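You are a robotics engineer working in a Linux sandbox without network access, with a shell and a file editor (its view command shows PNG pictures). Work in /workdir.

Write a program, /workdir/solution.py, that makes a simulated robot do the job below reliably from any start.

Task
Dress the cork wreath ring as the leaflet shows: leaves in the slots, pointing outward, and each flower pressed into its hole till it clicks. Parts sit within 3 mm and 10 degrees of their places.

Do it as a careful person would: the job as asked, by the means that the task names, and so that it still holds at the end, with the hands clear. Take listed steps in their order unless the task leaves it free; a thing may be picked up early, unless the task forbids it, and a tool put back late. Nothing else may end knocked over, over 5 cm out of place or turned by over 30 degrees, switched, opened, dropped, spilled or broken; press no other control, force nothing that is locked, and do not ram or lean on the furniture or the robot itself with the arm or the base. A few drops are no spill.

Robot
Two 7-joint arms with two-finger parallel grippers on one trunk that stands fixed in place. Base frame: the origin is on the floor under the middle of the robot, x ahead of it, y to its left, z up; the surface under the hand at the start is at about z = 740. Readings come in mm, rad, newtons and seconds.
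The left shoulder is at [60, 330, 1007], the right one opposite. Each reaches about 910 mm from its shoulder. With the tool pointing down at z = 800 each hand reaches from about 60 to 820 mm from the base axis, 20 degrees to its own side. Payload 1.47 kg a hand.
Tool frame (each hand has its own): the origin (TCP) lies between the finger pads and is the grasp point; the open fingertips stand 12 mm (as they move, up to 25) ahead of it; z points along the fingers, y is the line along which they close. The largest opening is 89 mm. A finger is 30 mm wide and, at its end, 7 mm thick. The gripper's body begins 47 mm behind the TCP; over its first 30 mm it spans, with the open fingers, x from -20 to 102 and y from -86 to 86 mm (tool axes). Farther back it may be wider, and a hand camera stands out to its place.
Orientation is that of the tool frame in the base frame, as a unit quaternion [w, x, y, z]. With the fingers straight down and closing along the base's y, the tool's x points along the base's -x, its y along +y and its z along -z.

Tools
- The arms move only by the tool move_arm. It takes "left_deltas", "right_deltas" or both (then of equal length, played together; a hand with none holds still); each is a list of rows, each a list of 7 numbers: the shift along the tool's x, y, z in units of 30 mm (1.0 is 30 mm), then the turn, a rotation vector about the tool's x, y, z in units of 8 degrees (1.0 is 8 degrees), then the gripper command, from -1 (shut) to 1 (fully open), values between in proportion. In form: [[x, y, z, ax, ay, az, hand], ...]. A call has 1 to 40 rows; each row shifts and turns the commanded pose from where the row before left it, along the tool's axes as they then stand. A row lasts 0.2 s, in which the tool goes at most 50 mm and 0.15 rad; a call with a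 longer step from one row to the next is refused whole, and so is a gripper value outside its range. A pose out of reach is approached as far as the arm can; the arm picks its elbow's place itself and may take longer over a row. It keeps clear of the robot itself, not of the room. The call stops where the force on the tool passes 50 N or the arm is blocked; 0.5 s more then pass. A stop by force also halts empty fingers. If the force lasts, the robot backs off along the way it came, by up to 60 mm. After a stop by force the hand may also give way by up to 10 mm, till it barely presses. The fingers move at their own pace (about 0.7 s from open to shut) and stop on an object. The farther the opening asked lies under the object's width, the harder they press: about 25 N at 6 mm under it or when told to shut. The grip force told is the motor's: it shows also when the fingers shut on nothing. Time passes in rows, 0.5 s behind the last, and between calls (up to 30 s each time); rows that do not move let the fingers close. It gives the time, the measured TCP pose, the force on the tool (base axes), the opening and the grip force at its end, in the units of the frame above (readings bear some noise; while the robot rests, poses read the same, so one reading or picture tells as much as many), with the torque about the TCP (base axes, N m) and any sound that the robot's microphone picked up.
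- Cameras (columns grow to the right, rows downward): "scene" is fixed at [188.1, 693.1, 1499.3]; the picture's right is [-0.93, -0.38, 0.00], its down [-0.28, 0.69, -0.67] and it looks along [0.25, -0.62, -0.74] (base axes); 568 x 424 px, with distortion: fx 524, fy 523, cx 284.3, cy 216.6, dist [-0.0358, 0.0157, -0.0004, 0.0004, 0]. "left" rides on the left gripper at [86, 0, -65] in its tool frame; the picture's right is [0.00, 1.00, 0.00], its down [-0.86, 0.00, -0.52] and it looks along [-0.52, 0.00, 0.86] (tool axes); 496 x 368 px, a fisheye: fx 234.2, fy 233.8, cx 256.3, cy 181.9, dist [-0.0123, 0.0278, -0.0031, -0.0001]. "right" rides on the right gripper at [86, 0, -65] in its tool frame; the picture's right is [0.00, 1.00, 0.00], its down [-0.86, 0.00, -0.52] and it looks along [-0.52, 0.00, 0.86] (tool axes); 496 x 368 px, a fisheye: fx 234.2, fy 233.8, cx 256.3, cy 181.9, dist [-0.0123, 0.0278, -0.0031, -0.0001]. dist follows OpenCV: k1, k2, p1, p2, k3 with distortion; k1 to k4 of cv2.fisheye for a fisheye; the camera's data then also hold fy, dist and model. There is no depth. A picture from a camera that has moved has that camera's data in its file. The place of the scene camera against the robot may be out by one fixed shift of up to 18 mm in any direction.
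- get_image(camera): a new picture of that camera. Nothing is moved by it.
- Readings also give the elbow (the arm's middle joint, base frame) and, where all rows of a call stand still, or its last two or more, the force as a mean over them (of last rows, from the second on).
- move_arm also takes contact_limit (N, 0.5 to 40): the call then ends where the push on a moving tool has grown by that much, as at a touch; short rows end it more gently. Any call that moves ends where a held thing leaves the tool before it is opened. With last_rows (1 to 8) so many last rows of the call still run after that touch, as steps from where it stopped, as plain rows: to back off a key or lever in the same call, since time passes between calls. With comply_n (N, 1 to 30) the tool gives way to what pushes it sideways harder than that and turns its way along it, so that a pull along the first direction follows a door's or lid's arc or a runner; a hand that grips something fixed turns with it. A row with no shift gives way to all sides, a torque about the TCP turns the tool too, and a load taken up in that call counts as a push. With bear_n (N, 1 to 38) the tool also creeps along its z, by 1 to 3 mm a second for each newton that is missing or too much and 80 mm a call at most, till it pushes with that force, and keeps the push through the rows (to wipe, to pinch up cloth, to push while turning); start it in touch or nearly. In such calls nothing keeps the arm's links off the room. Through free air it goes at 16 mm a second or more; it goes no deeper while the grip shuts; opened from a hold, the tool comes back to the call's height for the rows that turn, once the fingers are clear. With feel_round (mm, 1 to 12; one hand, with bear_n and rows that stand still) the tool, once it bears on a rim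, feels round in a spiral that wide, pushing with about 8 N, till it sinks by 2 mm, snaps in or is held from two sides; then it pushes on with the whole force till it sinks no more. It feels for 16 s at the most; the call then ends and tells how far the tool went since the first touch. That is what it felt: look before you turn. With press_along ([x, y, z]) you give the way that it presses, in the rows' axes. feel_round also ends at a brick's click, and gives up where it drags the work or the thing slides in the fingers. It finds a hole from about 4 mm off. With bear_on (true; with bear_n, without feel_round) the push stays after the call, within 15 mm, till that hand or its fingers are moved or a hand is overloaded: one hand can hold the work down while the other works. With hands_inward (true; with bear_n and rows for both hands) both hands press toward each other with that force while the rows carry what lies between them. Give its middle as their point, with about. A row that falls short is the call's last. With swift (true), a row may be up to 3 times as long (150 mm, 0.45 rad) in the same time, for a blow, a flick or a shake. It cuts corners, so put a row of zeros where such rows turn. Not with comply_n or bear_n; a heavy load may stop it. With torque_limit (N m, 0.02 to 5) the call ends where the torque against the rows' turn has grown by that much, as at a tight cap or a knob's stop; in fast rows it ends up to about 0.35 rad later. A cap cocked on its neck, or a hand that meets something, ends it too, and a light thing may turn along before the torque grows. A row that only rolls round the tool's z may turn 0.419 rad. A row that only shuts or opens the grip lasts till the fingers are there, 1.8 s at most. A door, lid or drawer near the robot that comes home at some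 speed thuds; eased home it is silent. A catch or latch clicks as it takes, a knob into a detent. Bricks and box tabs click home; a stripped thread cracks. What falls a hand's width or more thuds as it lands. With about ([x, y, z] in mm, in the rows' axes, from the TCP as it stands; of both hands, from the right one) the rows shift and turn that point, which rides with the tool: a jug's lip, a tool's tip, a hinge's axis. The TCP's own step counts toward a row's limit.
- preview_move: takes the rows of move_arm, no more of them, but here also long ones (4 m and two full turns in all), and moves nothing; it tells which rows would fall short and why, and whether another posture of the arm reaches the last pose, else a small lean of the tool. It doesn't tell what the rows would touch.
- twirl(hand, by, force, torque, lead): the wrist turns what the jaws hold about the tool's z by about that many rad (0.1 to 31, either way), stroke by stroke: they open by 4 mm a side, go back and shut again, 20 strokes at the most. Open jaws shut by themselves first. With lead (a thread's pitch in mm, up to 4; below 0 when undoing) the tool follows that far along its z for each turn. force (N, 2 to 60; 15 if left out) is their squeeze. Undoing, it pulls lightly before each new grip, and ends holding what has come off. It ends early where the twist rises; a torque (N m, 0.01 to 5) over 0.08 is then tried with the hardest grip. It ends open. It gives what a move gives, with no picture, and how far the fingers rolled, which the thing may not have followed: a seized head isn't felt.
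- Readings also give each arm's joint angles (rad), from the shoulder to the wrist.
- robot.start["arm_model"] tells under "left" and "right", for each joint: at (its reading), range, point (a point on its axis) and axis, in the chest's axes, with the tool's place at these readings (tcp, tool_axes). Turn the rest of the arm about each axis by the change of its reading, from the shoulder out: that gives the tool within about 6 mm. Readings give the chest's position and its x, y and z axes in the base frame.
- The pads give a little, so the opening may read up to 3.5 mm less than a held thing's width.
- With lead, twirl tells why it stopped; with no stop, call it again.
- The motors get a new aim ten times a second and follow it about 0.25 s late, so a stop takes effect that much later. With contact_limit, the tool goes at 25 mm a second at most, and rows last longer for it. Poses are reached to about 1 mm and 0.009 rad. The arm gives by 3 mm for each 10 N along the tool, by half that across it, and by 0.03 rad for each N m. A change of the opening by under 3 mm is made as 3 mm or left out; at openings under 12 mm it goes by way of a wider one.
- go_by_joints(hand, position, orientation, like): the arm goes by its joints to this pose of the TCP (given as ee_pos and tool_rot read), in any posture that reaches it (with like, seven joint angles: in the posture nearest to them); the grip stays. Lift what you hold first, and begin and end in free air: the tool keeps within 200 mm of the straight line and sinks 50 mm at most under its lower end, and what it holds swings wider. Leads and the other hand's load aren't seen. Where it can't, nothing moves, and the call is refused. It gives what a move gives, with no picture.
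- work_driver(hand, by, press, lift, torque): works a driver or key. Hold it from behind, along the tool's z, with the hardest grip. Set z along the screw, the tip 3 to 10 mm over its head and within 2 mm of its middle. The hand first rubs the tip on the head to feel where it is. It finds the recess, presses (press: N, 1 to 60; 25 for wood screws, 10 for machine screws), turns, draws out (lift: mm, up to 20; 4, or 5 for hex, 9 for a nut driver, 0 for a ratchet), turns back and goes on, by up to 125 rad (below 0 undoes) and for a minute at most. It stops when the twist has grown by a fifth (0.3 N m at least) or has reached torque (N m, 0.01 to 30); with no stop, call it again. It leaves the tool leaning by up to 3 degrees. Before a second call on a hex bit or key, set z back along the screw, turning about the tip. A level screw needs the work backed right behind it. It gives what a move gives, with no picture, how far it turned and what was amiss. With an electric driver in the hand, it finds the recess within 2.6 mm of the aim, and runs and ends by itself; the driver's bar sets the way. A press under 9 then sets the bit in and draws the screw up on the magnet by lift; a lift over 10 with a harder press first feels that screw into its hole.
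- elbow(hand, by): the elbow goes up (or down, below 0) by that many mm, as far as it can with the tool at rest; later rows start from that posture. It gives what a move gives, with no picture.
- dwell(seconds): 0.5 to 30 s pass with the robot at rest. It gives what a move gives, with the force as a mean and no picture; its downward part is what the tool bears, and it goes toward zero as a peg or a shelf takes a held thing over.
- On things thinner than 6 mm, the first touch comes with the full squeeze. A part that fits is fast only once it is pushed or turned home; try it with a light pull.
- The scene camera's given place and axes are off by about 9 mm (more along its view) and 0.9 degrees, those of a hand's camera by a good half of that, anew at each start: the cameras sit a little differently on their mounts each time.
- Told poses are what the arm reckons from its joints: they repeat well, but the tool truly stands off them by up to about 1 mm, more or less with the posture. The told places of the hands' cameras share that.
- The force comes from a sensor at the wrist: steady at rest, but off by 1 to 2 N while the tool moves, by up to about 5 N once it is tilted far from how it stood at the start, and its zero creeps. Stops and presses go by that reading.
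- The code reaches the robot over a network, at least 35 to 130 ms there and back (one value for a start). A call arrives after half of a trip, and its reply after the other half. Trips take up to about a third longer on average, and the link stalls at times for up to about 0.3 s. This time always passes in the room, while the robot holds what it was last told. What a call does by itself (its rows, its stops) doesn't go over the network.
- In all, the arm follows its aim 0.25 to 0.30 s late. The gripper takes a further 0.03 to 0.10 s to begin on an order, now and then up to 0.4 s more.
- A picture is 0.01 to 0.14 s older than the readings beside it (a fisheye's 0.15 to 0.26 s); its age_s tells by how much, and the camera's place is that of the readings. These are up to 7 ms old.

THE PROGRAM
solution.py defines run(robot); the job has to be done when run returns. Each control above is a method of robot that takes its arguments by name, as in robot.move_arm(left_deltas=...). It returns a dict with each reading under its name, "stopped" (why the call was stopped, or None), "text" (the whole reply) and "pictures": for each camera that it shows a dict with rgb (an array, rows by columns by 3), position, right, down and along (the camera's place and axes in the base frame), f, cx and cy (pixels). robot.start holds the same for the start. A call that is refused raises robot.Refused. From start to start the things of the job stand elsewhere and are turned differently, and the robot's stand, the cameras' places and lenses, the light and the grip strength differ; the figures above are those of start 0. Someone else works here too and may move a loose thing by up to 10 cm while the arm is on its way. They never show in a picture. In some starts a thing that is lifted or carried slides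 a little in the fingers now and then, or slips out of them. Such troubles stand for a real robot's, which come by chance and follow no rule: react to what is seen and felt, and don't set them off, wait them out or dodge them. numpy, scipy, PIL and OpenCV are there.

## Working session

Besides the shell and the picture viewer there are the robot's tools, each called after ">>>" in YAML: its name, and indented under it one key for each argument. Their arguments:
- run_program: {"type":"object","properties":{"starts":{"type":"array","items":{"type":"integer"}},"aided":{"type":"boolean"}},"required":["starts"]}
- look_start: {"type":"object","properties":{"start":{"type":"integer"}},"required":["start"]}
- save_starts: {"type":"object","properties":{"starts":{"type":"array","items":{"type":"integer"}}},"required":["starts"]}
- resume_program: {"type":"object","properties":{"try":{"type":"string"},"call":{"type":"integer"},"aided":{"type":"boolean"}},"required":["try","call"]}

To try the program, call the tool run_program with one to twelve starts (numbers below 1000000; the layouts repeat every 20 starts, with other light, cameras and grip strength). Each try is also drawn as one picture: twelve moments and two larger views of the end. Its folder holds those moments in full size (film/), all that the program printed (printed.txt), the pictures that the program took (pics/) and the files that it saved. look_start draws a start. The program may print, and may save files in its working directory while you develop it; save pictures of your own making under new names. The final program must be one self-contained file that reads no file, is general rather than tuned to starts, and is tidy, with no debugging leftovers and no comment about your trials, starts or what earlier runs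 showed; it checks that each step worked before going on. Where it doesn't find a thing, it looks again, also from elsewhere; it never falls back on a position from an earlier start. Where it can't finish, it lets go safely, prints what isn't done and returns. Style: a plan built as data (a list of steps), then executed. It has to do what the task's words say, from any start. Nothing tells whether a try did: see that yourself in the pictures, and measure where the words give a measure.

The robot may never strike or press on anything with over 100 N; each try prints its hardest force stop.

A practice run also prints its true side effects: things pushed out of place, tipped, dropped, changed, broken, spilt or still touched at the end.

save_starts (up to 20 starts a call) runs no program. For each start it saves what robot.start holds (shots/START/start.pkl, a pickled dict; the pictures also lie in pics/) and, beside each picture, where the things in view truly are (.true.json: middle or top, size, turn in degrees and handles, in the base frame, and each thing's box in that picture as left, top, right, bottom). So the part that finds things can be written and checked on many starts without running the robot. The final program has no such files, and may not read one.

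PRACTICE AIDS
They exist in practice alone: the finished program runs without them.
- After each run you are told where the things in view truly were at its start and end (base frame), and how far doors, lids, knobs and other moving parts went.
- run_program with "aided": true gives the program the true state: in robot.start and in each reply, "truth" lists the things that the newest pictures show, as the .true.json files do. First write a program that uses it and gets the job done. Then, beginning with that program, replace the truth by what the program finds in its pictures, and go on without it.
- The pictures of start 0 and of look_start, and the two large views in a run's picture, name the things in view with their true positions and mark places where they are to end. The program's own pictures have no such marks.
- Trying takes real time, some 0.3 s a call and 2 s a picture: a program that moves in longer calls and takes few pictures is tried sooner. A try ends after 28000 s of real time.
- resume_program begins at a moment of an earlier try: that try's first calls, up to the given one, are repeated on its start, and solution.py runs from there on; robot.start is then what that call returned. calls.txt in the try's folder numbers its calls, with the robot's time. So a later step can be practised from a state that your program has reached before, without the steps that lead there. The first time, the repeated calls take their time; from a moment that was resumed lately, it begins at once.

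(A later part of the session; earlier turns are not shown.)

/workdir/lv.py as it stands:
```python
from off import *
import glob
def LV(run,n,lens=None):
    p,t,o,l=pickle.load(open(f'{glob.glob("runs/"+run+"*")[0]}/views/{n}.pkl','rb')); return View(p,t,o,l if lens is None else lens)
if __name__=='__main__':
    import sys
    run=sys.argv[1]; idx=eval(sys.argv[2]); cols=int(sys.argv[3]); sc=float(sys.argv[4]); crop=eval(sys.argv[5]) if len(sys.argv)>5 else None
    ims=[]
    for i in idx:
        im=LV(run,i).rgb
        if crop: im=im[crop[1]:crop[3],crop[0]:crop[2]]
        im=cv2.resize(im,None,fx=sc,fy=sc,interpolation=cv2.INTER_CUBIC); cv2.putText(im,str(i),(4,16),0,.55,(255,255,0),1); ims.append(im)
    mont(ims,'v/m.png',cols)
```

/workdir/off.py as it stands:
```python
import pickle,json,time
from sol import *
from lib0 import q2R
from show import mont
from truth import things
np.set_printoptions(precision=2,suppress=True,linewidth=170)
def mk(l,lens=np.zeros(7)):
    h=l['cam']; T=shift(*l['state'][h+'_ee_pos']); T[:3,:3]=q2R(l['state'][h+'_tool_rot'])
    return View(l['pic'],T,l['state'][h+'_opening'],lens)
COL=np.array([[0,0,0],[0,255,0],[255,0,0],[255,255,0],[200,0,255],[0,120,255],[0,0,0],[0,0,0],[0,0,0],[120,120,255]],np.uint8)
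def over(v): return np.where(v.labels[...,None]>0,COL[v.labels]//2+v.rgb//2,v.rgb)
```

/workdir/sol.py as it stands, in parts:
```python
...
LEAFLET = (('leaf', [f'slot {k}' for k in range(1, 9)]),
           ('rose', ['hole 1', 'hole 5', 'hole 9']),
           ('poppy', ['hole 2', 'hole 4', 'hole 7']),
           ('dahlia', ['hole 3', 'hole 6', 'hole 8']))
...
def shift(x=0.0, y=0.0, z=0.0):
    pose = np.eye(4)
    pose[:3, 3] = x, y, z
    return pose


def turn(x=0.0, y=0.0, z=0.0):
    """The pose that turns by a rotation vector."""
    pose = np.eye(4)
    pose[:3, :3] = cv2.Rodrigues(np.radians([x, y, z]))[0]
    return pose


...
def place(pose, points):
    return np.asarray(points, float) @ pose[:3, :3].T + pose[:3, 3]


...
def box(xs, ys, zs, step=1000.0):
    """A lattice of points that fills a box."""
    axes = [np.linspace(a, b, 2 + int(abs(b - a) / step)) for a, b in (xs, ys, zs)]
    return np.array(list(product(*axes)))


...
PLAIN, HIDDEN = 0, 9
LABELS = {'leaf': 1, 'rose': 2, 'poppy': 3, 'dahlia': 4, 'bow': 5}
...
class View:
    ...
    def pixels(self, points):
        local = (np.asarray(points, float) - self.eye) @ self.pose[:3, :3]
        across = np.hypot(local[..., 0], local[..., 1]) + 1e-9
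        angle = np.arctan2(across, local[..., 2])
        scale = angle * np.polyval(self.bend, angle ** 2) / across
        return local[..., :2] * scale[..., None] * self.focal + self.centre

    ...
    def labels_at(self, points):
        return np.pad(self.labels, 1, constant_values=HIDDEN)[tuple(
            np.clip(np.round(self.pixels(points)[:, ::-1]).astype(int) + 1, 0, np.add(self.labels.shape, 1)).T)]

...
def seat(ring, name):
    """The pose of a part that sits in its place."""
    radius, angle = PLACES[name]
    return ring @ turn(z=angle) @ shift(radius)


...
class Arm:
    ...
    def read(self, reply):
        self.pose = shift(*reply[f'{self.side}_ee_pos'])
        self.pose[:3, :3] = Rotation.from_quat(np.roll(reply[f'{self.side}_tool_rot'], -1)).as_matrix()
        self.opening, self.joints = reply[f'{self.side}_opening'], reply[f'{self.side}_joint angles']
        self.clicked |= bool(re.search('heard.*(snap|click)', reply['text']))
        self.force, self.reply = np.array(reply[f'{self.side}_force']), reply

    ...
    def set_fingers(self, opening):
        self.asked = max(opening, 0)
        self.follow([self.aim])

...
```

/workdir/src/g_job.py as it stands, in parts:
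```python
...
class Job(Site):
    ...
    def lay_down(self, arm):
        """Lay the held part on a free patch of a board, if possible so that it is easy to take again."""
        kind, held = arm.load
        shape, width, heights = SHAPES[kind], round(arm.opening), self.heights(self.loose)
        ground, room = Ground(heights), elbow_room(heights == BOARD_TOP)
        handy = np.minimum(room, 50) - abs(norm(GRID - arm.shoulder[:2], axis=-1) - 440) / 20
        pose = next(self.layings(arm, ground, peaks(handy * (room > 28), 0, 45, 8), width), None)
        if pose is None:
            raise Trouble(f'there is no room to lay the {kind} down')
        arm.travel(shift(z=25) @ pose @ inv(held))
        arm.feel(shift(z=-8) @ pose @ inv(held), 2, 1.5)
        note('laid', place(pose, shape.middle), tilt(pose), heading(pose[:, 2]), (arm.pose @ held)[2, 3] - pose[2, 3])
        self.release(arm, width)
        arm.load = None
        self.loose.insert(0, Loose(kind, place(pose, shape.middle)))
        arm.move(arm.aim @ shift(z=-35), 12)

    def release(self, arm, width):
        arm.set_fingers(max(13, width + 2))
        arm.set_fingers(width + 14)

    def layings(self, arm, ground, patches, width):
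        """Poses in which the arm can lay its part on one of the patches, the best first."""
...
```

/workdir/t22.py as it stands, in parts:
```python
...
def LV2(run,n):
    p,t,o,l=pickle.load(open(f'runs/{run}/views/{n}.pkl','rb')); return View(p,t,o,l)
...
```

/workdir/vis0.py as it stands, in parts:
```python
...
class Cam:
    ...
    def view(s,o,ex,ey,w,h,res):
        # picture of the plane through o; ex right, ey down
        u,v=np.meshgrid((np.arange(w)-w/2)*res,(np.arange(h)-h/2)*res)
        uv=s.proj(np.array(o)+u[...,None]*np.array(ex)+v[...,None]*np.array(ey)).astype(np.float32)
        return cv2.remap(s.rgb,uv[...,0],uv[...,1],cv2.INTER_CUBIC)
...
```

```bash
cd /workdir; for s in 12 14; do echo == $s; grep -v "calib\|board\|ring\|still\| grip" runs/018_start$s/log.txt | cut -c1-130; cat runs/018_start$s/elbow.txt | tail -3; done
```

```text
== 12
95s p19 loose ((l [450.0 350.0] 0) (l [645.0 345.0] 0) (l [645.0 240.0] 0) (l [585.0 240.0] 0) (l [585.0 345.0] 0) (l [465.0 238.0
109s p22 part leaf [645.5 375.5 757.4] 0.88 0.00 -89.79 0.99 (0.92 [-0.8 -0.0 -89.8])
123s p23 VARIANT A left
150s p23 laid [525.0 277.5 772.1] 18.00 30.00 -1.61
164s p27 part leaf [510.9 248.0 763.1] 91.12 0.96 34.56 0.89 None
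174s p30 part leaf [645.8 268.5 757.3] 1.12 0.00 -89.83 0.98 (0.98 [-1.1 -0.0 -89.8])
188s p31 VARIANT B left
205s p31 laid [637.5 292.5 772.1] 18.00 180.00 -1.75
222s p36 part leaf [662.6 291.3 771.5] 18.41 -0.01 178.45 0.99 (0.01 [-0.5 -18.4 178.5])
234s p37 VARIANT C left
240s p37 laid [637.5 292.5 772.1] 18.00 180.00 -0.72
255s p42 part leaf [664.4 275.4 763.7] 90.22 -0.97 175.28 0.86 None
264s p45 part leaf [585.2 268.1 757.6] 1.04 0.02 -90.33 0.98 (3.48 [0.1 -0.0 -90.3])
278s p46 VARIANT A left
297s p46 laid [595.0 215.0 772.1] 18.00 150.00 -1.61
311s p50 part leaf [617.2 202.1 771.4] 17.54 0.02 151.59 0.99 (0.08 [-8.3 -15.4 151.6])
317s p51 TROUBLE cycle_ the leaf is no longer where it was
368s p62 loose ((l [585.0 345.0] 0) (l [525.0 345.0] 0) (l [465.0 238.0] 0) (l [452.0 352.0] 0) (l [715.0 390.0] 0) (l [620.0 225.
386s p65 part leaf [584.7 374.6 758.4] 0.29 0.00 -89.91 0.98 (0.50 [-0.0 -0.0 -89.9])
399s p66 VARIANT B left
415s p66 laid [605.0 325.0 772.1] 18.00 180.00 -0.78
433s p71 part leaf [632.4 324.6 771.5] 18.16 0.00 -179.67 0.99 (0.00 [0.1 -18.2 -179.7])
444s p72 VARIANT C left
451s p72 laid [605.0 325.0 772.1] 18.00 180.00 -0.79
465s p77 part leaf [630.8 325.0 771.3] 18.10 0.01 179.95 0.99 (0.00 [-0.0 -18.1 179.9])
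477s p78 VARIANT A left
483s p78 laid [605.0 325.0 772.1] 18.00 180.00 -0.93
496s p82 part leaf [632.1 324.3 771.7] 18.12 0.00 -179.54 0.99 (0.01 [0.1 -18.1 -179.5])
508s p83 VARIANT B left
514s p83 laid [605.0 325.0 772.1] 18.00 180.00 -0.54
529s p88 part leaf [632.6 342.2 763.5] 89.67 0.97 -174.88 0.87 None
539s p91 part leaf [524.9 374.7 757.9] 1.07 0.02 -90.04 0.99 (0.92 [-0.4 0.0 -90.0])
551s p92 VARIANT C left
570s p92 laid [530.0 325.0 772.1] 18.00 150.00 -1.03
585s p97 part leaf [554.0 311.3 771.4] 18.28 -0.03 149.90 0.99 (0.14 [-9.1 -15.8 149.9])
0s [191.0 -452.1 1245.1] [547.2 -217.5 991.1]
== 14
98s p19 loose ((l [478.0 485.0] 0) (l [472.0 378.0] 0) (l [358.0 490.0] 0) (l [412.0 380.0] 0) (l [352.0 382.0] 0) (l [315.0 575.0
114s p22 part leaf [478.7 513.0 758.2] 0.34 0.00 -91.99 0.99 (0.71 [-0.3 0.0 -92.0])
129s p23 VARIANT A left
143s p23 laid [472.5 482.5 772.1] 18.00 -150.00 -0.84
158s p27 part leaf [495.6 494.1 771.2] 17.75 0.01 -151.58 0.99 (0.04 [8.4 -15.6 -151.6])
171s p28 VARIANT B left
177s p28 laid [472.5 482.5 772.1] 18.00 -150.00 -1.22
194s p33 part leaf [506.5 480.2 763.7] 89.85 -0.97 -153.78 0.91 None
207s p36 part leaf [474.1 405.5 758.2] 0.65 0.01 -92.25 0.99 (0.66 [-0.1 0.0 -92.2])
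219s p37 VARIANT C left
236s p37 laid [497.5 372.5 772.1] 18.00 180.00 -0.63
251s p42 part leaf [523.5 372.1 771.5] 17.66 -0.01 178.76 1.00 (0.03 [-0.4 -17.6 178.8])
262s p43 VARIANT A left
268s p43 laid [497.5 372.5 772.1] 18.00 180.00 -0.96
285s p47 part leaf [524.6 372.5 771.4] 17.80 -0.01 -179.62 1.00 (0.02 [0.1 -17.8 -179.6])
296s p48 VARIANT B left
302s p48 laid [497.5 372.5 772.1] 18.00 180.00 -0.75
319s p53 part leaf [523.1 372.1 771.6] 17.85 -0.01 -179.83 1.00 (0.03 [0.1 -17.8 -179.8])
331s p54 VARIANT C left
338s p54 laid [497.5 372.5 772.1] 18.00 180.00 -0.67
353s p59 part leaf [525.2 389.3 763.9] 90.68 0.97 -173.48 0.90 None
363s p62 part leaf [358.3 516.9 758.4] 0.69 0.01 -92.20 0.99 (0.37 [-0.0 0.0 -92.2])
375s p63 VARIANT A left
390s p63 laid [410.0 492.5 772.1] 18.00 -150.00 -0.62
406s p67 part leaf [426.2 519.7 764.3] 90.14 0.97 -144.02 0.92 None
416s p70 part leaf [414.1 408.0 758.3] 0.93 0.02 -92.57 0.99 (0.60 [0.2 -0.0 -92.6])
428s p71 VARIANT B left
447s p71 laid [415.0 432.5 772.1] 18.00 150.00 -0.79
468s p76 part leaf [439.9 419.1 771.4] 17.96 -0.02 150.13 1.00 (0.22 [-8.9 -15.5 150.1])
480s p77 VARIANT C left
486s p77 laid [415.0 432.5 772.1] 18.00 150.00 -0.95
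504s p82 part leaf [448.9 432.9 763.6] 87.83 0.96 156.78 0.93 None
514s p85 part leaf [354.7 410.9 758.4] 0.90 0.01 -92.07 0.99 (1.08 [-0.3 0.0 -92.1])cat: runs/018_start14/elbow.txt: No such file or directory
```

```bash
cd /workdir && python3 lv.py 018_start12 "[24,38,39,40,84,85,86,50,51,47]" 5 1.6 "(160,100,350,290)"
```

```text
(no output)
```

View /workdir/v/m.png

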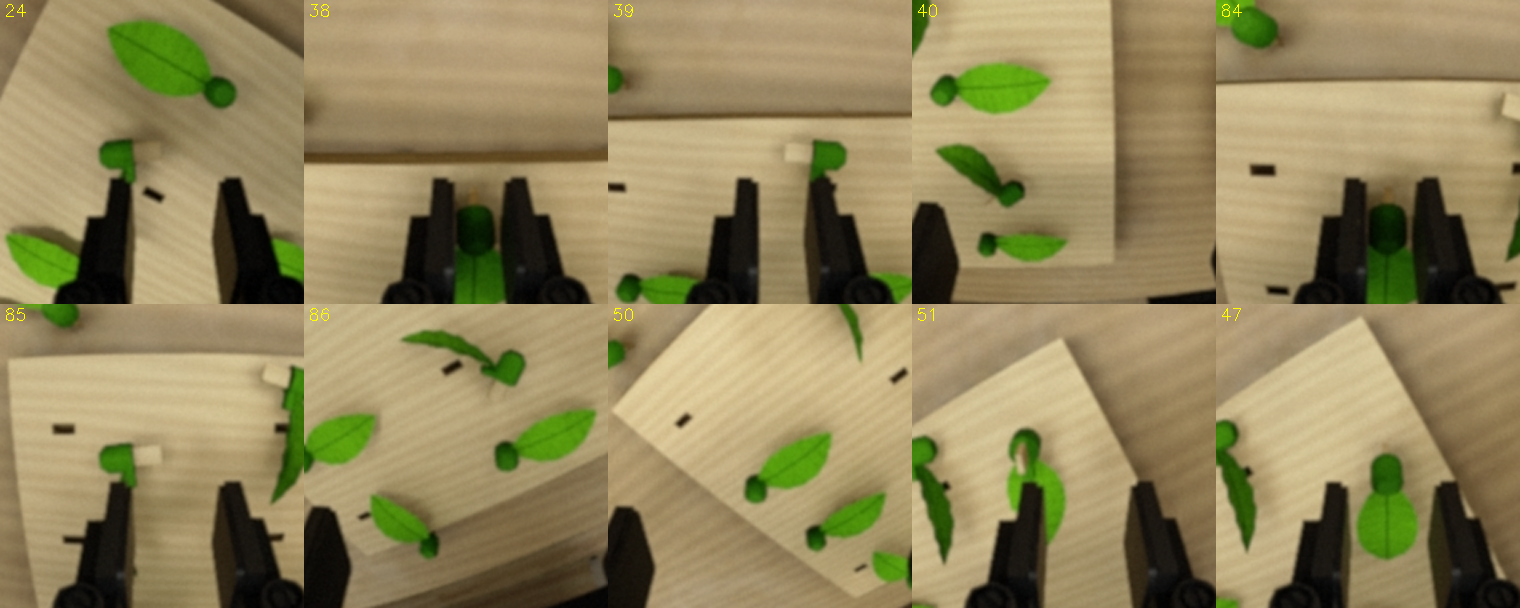

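```bash
cd /workdir && python3 - <<'E'
def sub(f,a,b):
    s=open(f).read(); assert s.count(a)==1,(f,a,s.count(a)); open(f,'w').write(s.replace(a,b))
sub('src/g_job.py','''        self.release(arm, width)
''','''        for opening in (max(13, width + 2), width + 14):
            arm.set_fingers(opening)
''')
sub('src/g_job.py','''    def release(self, arm, width):
        arm.set_fingers(max(13, width + 2))
        arm.set_fingers(width + 14)

''','')
E
cat stats.py; python3 stats.py 017 | tail -30; grep -v "^$" runs/017_start11/log.txt | sed -n '/p180 held/,/p185 check/p' | cut -c1-120;  sed -n '/p288 held/,/p294 check/p;/p309 held/,/p313 check/p' runs/017_start3/log.txt | cut -c1-120
```

```text
import sys,glob,re,numpy as np
def vec(s): return [np.array(v.split(),float) for v in re.findall(r'\[([^\]]*)\]',s)]
for d in sorted(glob.glob(f'runs/{sys.argv[1]}*')):
    rows=[];cur=None
    for l in open(d+'/log.txt'):
        w=l.split()
        if w[2]=='try':
            if w[5]=='0': cur=dict(kind=w[3],p=[],n=0); rows.append(cur)
            cur['n']=int(w[5])+1; cur['p'].append([])
        if w[2]=='push': cur['p'][-1].append(vec(l)[0])
        if w[2]=='check': cur['c']=vec(l)[0]; cur['q']=float(w[-1])
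    print(d)
    for k in('slot','hole'):
        R=[r for r in rows if r['kind']==k]
        print(' ',k,'tries',''.join(str(r['n']) for r in R),'| z',' '.join(f"{r['p'][-1][-1][2]:.1f}" for r in R),'| chk',' '.join(f"{np.linalg.norm(r['c']):.1f}" for r in R if 'c' in r),'| q',min([r['q'] for r in R if 'c' in r],default=0))
        if len(sys.argv)>2:
            for r in R:
                if r['n']>1: print('     ',[ [p[-1].tolist()] for p in r['p']])
runs/017_start11
  slot tries 21213112 | z -12.9 -12.9 -13.3 -12.9 -10.9 -12.7 -12.3 -11.4 | chk 1.1 1.0 1.1 1.2 1.1 1.3 1.6 1.8 | q 0.99
  hole tries 111111115 | z -14.1 -13.4 -13.1 -14.2 -14.3 -15.5 -13.8 -13.9 -13.9 | chk 1.1 0.2 2.1 0.9 1.4 1.6 1.2 0.3 0.4 | q 0.86
runs/017_start13
  slot tries 11311331 | z -13.1 -12.8 -10.7 -12.5 -12.9 -10.5 -12.1 -11.0 | chk 0.8 1.0 1.5 1.5 0.9 1.6 1.7 1.6 | q 0.99
  hole tries 111111212 | z -13.9 -14.2 -13.7 -14.5 -14.0 -13.9 -14.8 -13.2 -14.3 | chk 0.7 0.5 0.6 0.9 0.2 0.2 1.0 1.0 1.3 | q 0.86
runs/017_start18
  slot tries 12121211 | z -12.4 -13.7 -12.8 -12.9 -12.4 -12.7 -12.6 -11.3 | chk 0.9 0.9 0.9 0.9 1.7 0.8 1.1 1.7 | q 0.99
  hole tries 121111111 | z -13.8 -14.3 -13.2 -14.3 -14.2 -13.9 -13.9 -13.7 -13.9 | chk 1.2 0.9 1.2 0.9 0.9 0.6 1.8 2.2 1.0 | q 0.88
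runs/017_start19
  slot tries 12111111 | z -12.7 -13.7 -13.9 -12.4 -12.5 -12.0 -10.9 -11.0 | chk 0.8 0.9 0.6 0.9 1.5 1.1 1.4 1.6 | q 0.99
  hole tries 311131211 | z -11.8 -14.2 -13.4 -14.2 -13.6 -13.1 -14.9 -13.5 -13.9 | chk 2.2 0.5 1.6 1.4 0.6 0.7 0.8 0.6 0.2 | q 0.87
runs/017_start3
  slot tries 111193322 | z -12.4 -12.5 -13.0 -13.4 -0.7 -11.6 -10.5 -12.4 -12.5 | chk 1.2 0.8 1.0 1.2 1.5 1.5 1.5 1.5 | q 0.98
  hole tries 111121413 | z -14.3 -13.9 -13.9 -15.2 -15.8 -14.9 -14.8 -14.3 -14.1 | chk 0.6 1.0 1.4 1.6 1.9 1.1 0.4 1.7 0.9 | q 0.88
runs/017_start4
  slot tries 11111121 | z -12.8 -12.3 -12.7 -12.6 -11.8 -12.5 -13.1 -11.0 | chk 1.0 1.0 0.9 0.9 1.3 1.0 1.2 1.4 | q 0.99
  hole tries 112113111 | z -13.8 -14.5 -15.0 -14.2 -13.6 -14.0 -13.6 -14.0 -14.1 | chk 2.1 0.7 0.5 1.2 0.6 0.6 1.7 0.4 0.6 | q 0.88
runs/017_start5
  slot tries 11312311 | z -12.8 -12.7 -10.8 -13.4 -13.2 -12.3 -12.6 -12.8 | chk 0.9 1.2 0.7 0.9 0.9 2.1 0.8 0.9 | q 0.99
  hole tries 111111112 | z -13.8 -14.4 -12.8 -14.3 -13.5 -14.3 -14.5 -13.7 -14.3 | chk 0.7 0.3 1.2 1.2 0.4 0.3 1.7 0.8 1.4 | q 0.89
runs/017_start6
  slot tries 11111211 | z -12.4 -12.4 -12.3 -12.6 -13.0 -12.1 -12.1 -10.2 | chk 0.8 1.0 0.8 1.1 0.5 1.3 1.1 1.6 | q 0.92
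  hole tries 111111111 | z -13.8 -13.9 -14.2 -13.8 -13.9 -14.0 -14.2 -13.7 -13.9 | chk 0.4 0.1 0.3 1.0 0.8 1.0 0.6 1.3 0.9 | q 0.89
runs/017_start7
  slot tries 11213121 | z -12.4 -12.5 -12.3 -12.7 -11.6 -12.8 -12.6 -12.1 | chk 1.2 1.3 1.5 1.0 0.9 1.7 0.9 1.7 | q 0.99
  hole tries 111111111 | z -14.0 -13.8 -13.9 -14.1 -14.2 -13.6 -13.8 -13.8 -13.5 | chk 0.5 1.5 0.6 1.5 0.9 1.1 0.1 1.9 0.8 | q 0.86
runs/017_start9
  slot tries 11121221 | z -12.3 -12.3 -12.1 -13.3 -12.8 -12.3 -12.7 -10.8 | chk 1.0 1.2 1.0 1.2 1.0 1.0 1.0 1.6 | q 0.99
  hole tries 111111211 | z -14.0 -13.9 -13.9 -14.2 -13.7 -13.7 -14.7 -13.7 -13.7 | chk 1.0 1.0 0.4 1.0 0.9 0.6 0.6 0.5 1.4 | q 0.87
1345s p180 held [-0.9 1.2 0.0] [-0.0 2.0 -0.0]
1345s p180 try hole 3 0
1351s p180   push 3 [-0.9 -0.1 -1.2] [1.1 0.8 0.8] False
1352s p180   push 6 [-1.1 -0.1 -1.2] [1.3 0.7 0.6] False
1355s p181 held [0.4 -0.4 0.0] [0.0 -0.0 -0.0]
1355s p181 try hole 3 1
1361s p181   push 3 [-0.4 0.1 -1.2] [1.4 1.0 0.8] False
1363s p181   push 6 [-0.6 0.0 -1.2] [1.4 1.0 0.7] False
1366s p182 held [-1.2 0.3 0.0] [0.0 -0.0 -0.0]
1366s p182 try hole 3 2
1372s p182   push 3 [-0.1 -0.0 -1.5] [0.4 0.7 0.1] False
1374s p182   push 6 [0.8 0.0 -2.9] [0.6 0.3 0.9] False
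1376s p182   push 6 [-0.7 -0.3 -3.1] [1.0 1.0 0.3] False
1378s p183 held [-0.5 -0.2 -0.0] [0.0 0.0 0.0]
1378s p183 try hole 3 3
1384s p183   push 3 [-1.8 0.0 -0.1] [1.0 1.1 0.8] False
1386s p183   push 6 [-1.9 -0.1 -0.1] [1.0 0.9 1.0] False
1389s p184 held [0.1 0.0 0.0] [0.0 0.0 -0.0]
1389s p184 try hole 3 4
1395s p184   push 3 [0.7 0.1 -2.9] [0.9 0.7 0.7] False
1398s p184   push 6 [0.4 -0.2 -11.6] [0.3 0.7 0.2] False
1401s p184   push 8 [-0.1 0.0 -13.9] [0.2 0.6 0.8] True
1403s p185 check [0.3 0.3 -0.0] [-0.0 0.0 -0.0] 0.86
1904s p288 held [1.0 -1.2 0.0] [0.0 3.0 0.0]
1904s p288 try hole 3 0
1910s p288   push 3 [-0.7 -0.6 -0.3] [-0.9 1.4 -0.5] False
1912s p288   push 6 [-0.7 -0.7 -0.2] [-1.0 1.1 -0.1] False
1914s p289 held [1.1 0.5 -0.0] [0.0 -0.0 -0.0]
1914s p289 try hole 3 1
1920s p289   push 3 [0.3 0.6 -0.3] [-1.2 1.1 -0.4] False
1922s p289   push 6 [0.1 0.5 -0.4] [-1.4 1.0 -0.1] False
1924s p290 UNSEEN False True
1926s p291 held [-1.6 -0.1 0.0] [0.0 1.0 0.0]
1926s p291 try hole 3 2
1934s p291   push 3 [-0.4 -0.3 -0.9] [-1.4 1.6 -0.4] False
1936s p291   push 6 [0.7 0.0 -2.4] [-2.7 2.0 -0.4] False
1938s p291   push 6 [-0.8 0.4 -2.8] [-1.9 1.5 -0.3] False
1940s p292 UNSEEN False True
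1942s p293 held [1.2 0.1 -0.0] [0.0 -2.0 -0.0]
1942s p293 try hole 3 3
1949s p293   push 3 [-0.0 0.4 -1.6] [-2.1 2.1 -0.9] False
1952s p293   push 6 [-1.0 0.5 -10.0] [-2.0 1.8 -0.2] False
1955s p293   push 8 [-0.5 0.4 -13.5] [-4.3 0.8 4.4] False
1957s p293   push 13 [-1.0 0.2 -14.0] [-5.6 -0.7 9.1] False
1958s p293   push 20 [-1.0 -0.6 -14.8] [-6.5 -1.2 13.0] False
1972s p293   home 12 823.90 [-1.4 0.5 -0.3] True
1975s p294 check [0.2 0.3 0.0] [-0.0 -0.0 -0.0] 0.93
2085s p309 held [1.4 -0.2 -0.0] [0.0 1.0 -0.0]
2085s p309 try hole 8 0
2091s p309   push 3 [-1.1 -0.3 -1.7] [-1.3 1.3 -0.4] False
2092s p309   push 6 [-1.2 -0.3 -1.7] [-1.2 1.0 -0.3] False
2095s p310 held [-0.0 0.0 0.0] [0.0 0.0 0.0]
2095s p310 try hole 8 1
2100s p310   push 3 [0.9 0.1 -1.5] [-1.1 1.2 -0.6] False
2102s p310   push 6 [0.7 0.1 -1.6] [-1.4 0.8 -0.4] False
2104s p311 held [-2.0 -0.1 0.0] [0.0 -1.0 0.0]
2104s p311 UNSEEN True False
2106s p312 held [-0.8 -0.1 -0.0] [0.0 1.0 0.0]
2106s p312 try hole 8 2
2116s p312   push 3 [-1.1 -0.1 -12.6] [-1.9 1.7 0.9] False
2117s p312   push 8 [-0.8 0.3 -14.1] [-1.7 1.6 -0.4] True
2120s p313 check [-0.7 0.6 -0.0] [-0.0 0.0 -0.0] 0.88
```

```bash
cd /workdir && ls runs/018_start12/film | head -30; ls runs/018_start12/pics | head; cat runs/018_start12/printed.txt; cat runs/018_start12/calls.txt | sed -n '150,185p' | tr '\n' ';'; du -sh runs; df -h . | tail -1
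```

```text
00_0s.png
01_26s.png
02_56s.png
03_84s.png
04_116s.png
05_150s.png
06_205s.png
07_258s.png
08_318s.png
09_396s.png
10_491s.png
11_595s.png
000_left.json
000_left.png
000_right.json
000_right.png
000_scene.json
000_scene.png
009_left.json
009_left.png
012_left.json
012_left.png
cycle_: the leaf is no longer where it was
150 213.0 s move_arm;151 214.5 s go_by_joints;152 215.7 s move_arm;153 215.8 s get_image;154 216.9 s go_by_joints;155 218.1 s move_arm;156 218.2 s get_image;157 220.4 s go_by_joints;158 222.4 s move_arm;159 222.5 s get_image;160 224.7 s move_arm;161 226.2 s go_by_joints;162 227.4 s move_arm;163 227.5 s get_image;164 230.3 s move_arm;165 232.1 s move_arm;166 233.7 s move_arm;167 235.3 s move_arm;168 239.8 s move_arm;169 241.1 s move_arm;170 242.3 s move_arm;171 242.4 s get_image;172 244.0 s move_arm;173 244.1 s get_image;174 245.4 s move_arm;175 246.7 s go_by_joints;176 247.8 s move_arm;177 247.9 s get_image;178 249.2 s go_by_joints;179 250.4 s move_arm;180 250.5 s get_image;181 252.5 s go_by_joints;182 254.5 s move_arm;183 254.6 s get_image;184 257.6 s go_by_joints;185 258.8 s move_arm;3.0G	runs
/dev/vda        252G  4.5G   77G   6% /
```

View /workdir/runs/017_start3/film.png

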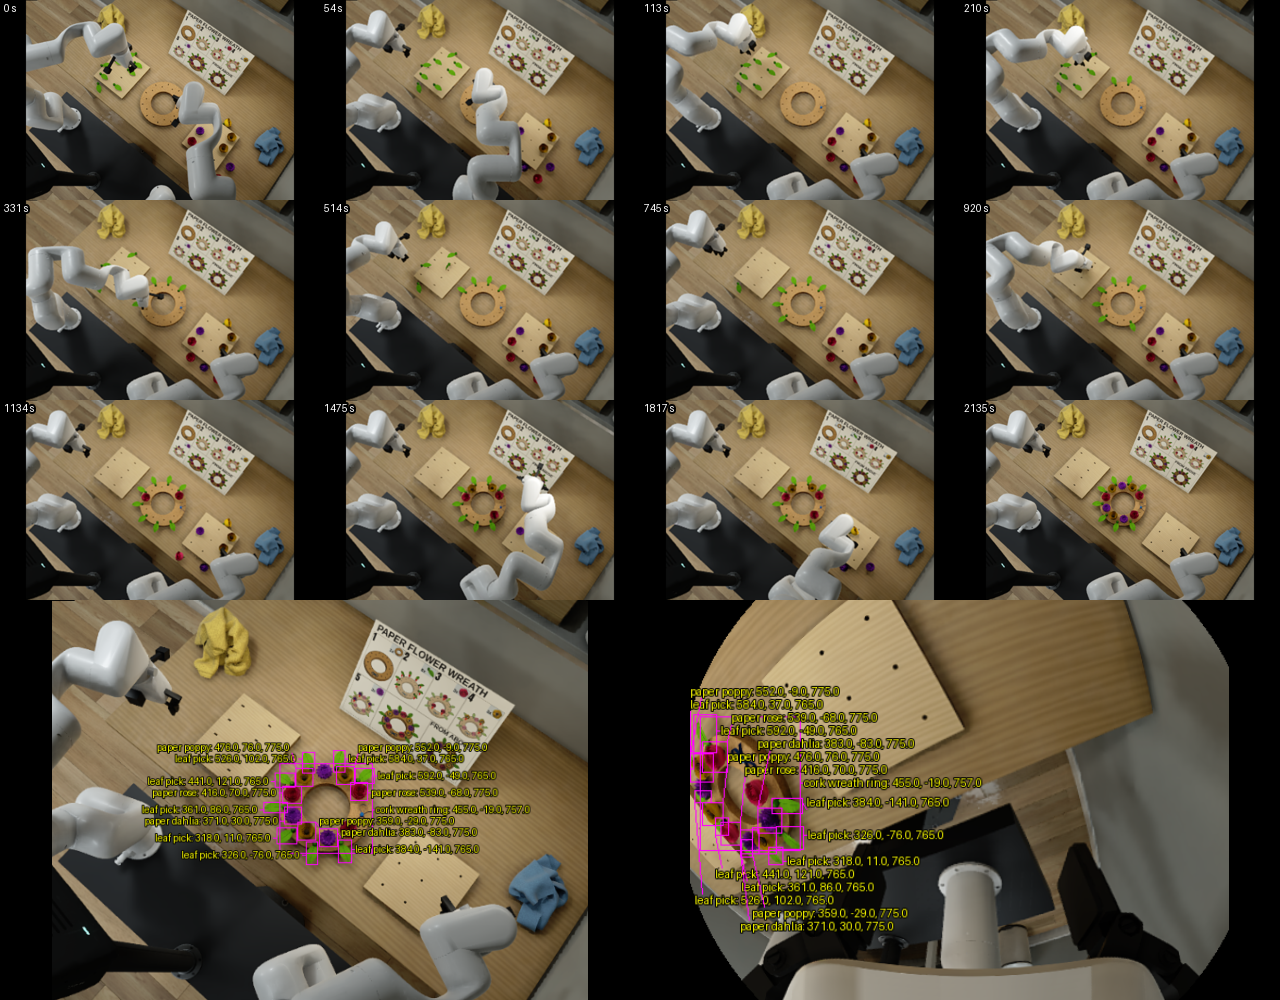

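```bash
cd /workdir && cat > t32.py <<'E'
from lv import *
def rect(v,P): return cv2.remap(v.rgb,v.pixels(P).astype(np.float32),None,cv2.INTER_CUBIC)
ang=np.radians(64)
def leaflet(v,y0,y1,u0,u1,s):
    y,u=np.meshgrid(np.arange(y1,y0,-s),np.arange(u1,u0,-s))
    return rect(v,np.dstack([719+u*np.cos(ang),y,740+u*np.sin(ang)]))
a=leaflet(LV('017_start3',274),-200,-60,-5,135,0.25)
v=LV('017_start3',315); ring=shift(455.7,-18.3,780)@turn(z=-66)
c,r=np.meshgrid(np.arange(-190,190,380/560),np.arange(-190,190,380/560))
b=rect(v,place(ring,np.dstack([r,c,0*r]).reshape(-1,3)).reshape(r.shape+(3,)))
cv2.imwrite('v/m.png',np.hstack([a[:560,:560],b[:560,:560]])[...,::-1])
E
python3 t32.py
```

```text
(no output)
```

View /workdir/v/m.png

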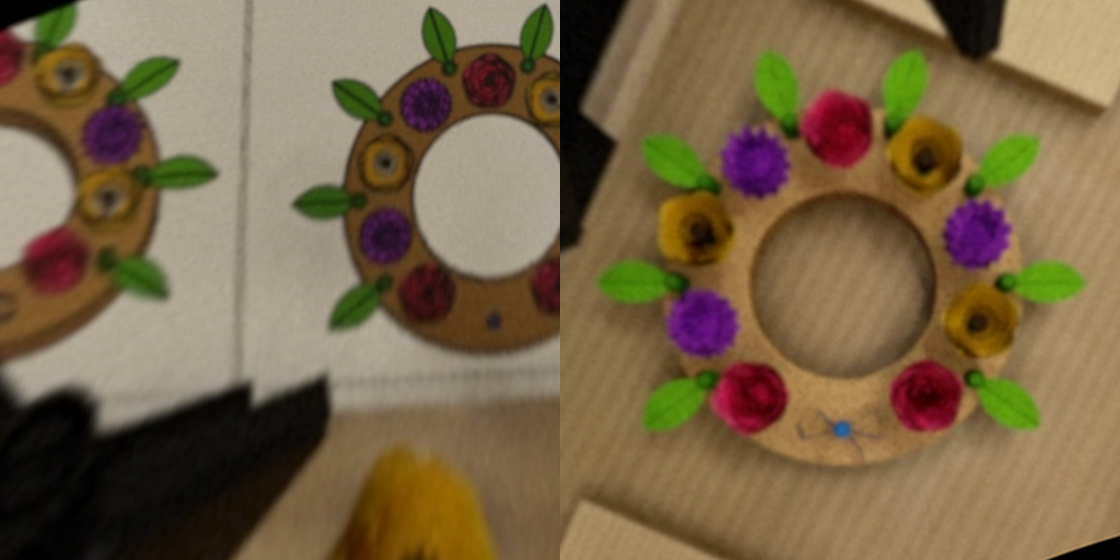

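```bash
cd /workdir && cat > t33.py <<'E'
from t22 import *
import sys
RUNS=sorted(d[5:] for d in glob.glob(f'runs/{sys.argv[1]}_*'))
for run in RUNS:
    L=[l for l in open(f'runs/{run}/log.txt') if l.split()[2]=='ring'][-1]
    n=int(L.split()[1][1:]); xy=np.array(re.findall(r'\[([^\]]*)\]',L)[0].split(),float); ring=shift(*xy,764)@turn(z=float(L.split()[-1]))
    views=[LV2(run,n),LV2(run,n+1)]; out={}
    for kind,names in LEAFLET:
        for name in names:
            patch = box((22, 44), (-6, 6), (9, 9), 3) if kind == 'leaf' else box((-15, 15), (-15, 15), (26, 26), 5)
            labels = np.concatenate([view.labels_at(place(seat(ring, name), patch)) for view in views])
            a,b=(labels == LABELS[kind]).sum(),(labels == PLAIN).sum()
            out.setdefault(kind,[]).append((round(a/(a+b+1e-9),2),int(a+b)))
    print(run,{k:(float(min(v)[0]),min(x[1] for x in v)) for k,v in out.items()})
E
python3 t33.py 017
```

```text
017_start1 {'leaf': (1.0, 216), 'rose': (0.98, 256), 'poppy': (0.86, 256), 'dahlia': (0.95, 256)}
017_start10 {'leaf': (1.0, 216), 'rose': (0.98, 256), 'poppy': (0.83, 256), 'dahlia': (0.95, 256)}
017_start11 {'leaf': (1.0, 216), 'rose': (0.98, 256), 'poppy': (0.92, 256), 'dahlia': (0.96, 256)}
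017_start13 {'leaf': (1.0, 216), 'rose': (1.0, 256), 'poppy': (0.88, 256), 'dahlia': (0.98, 256)}
017_start18 {'leaf': (1.0, 216), 'rose': (0.98, 256), 'poppy': (0.87, 256), 'dahlia': (0.96, 256)}
017_start19 {'leaf': (1.0, 216), 'rose': (0.98, 256), 'poppy': (0.86, 256), 'dahlia': (0.95, 256)}
017_start3 {'leaf': (1.0, 216), 'rose': (1.0, 256), 'poppy': (0.87, 256), 'dahlia': (0.95, 256)}
017_start4 {'leaf': (1.0, 216), 'rose': (0.98, 256), 'poppy': (0.87, 256), 'dahlia': (0.95, 256)}
017_start5 {'leaf': (1.0, 204), 'rose': (1.0, 256), 'poppy': (0.86, 256), 'dahlia': (0.95, 256)}
017_start6 {'leaf': (1.0, 216), 'rose': (1.0, 256), 'poppy': (0.77, 256), 'dahlia': (0.95, 256)}
017_start7 {'leaf': (1.0, 216), 'rose': (0.98, 256), 'poppy': (0.87, 256), 'dahlia': (0.93, 256)}
017_start9 {'leaf': (1.0, 216), 'rose': (0.98, 256), 'poppy': (0.87, 256), 'dahlia': (0.94, 256)}
```

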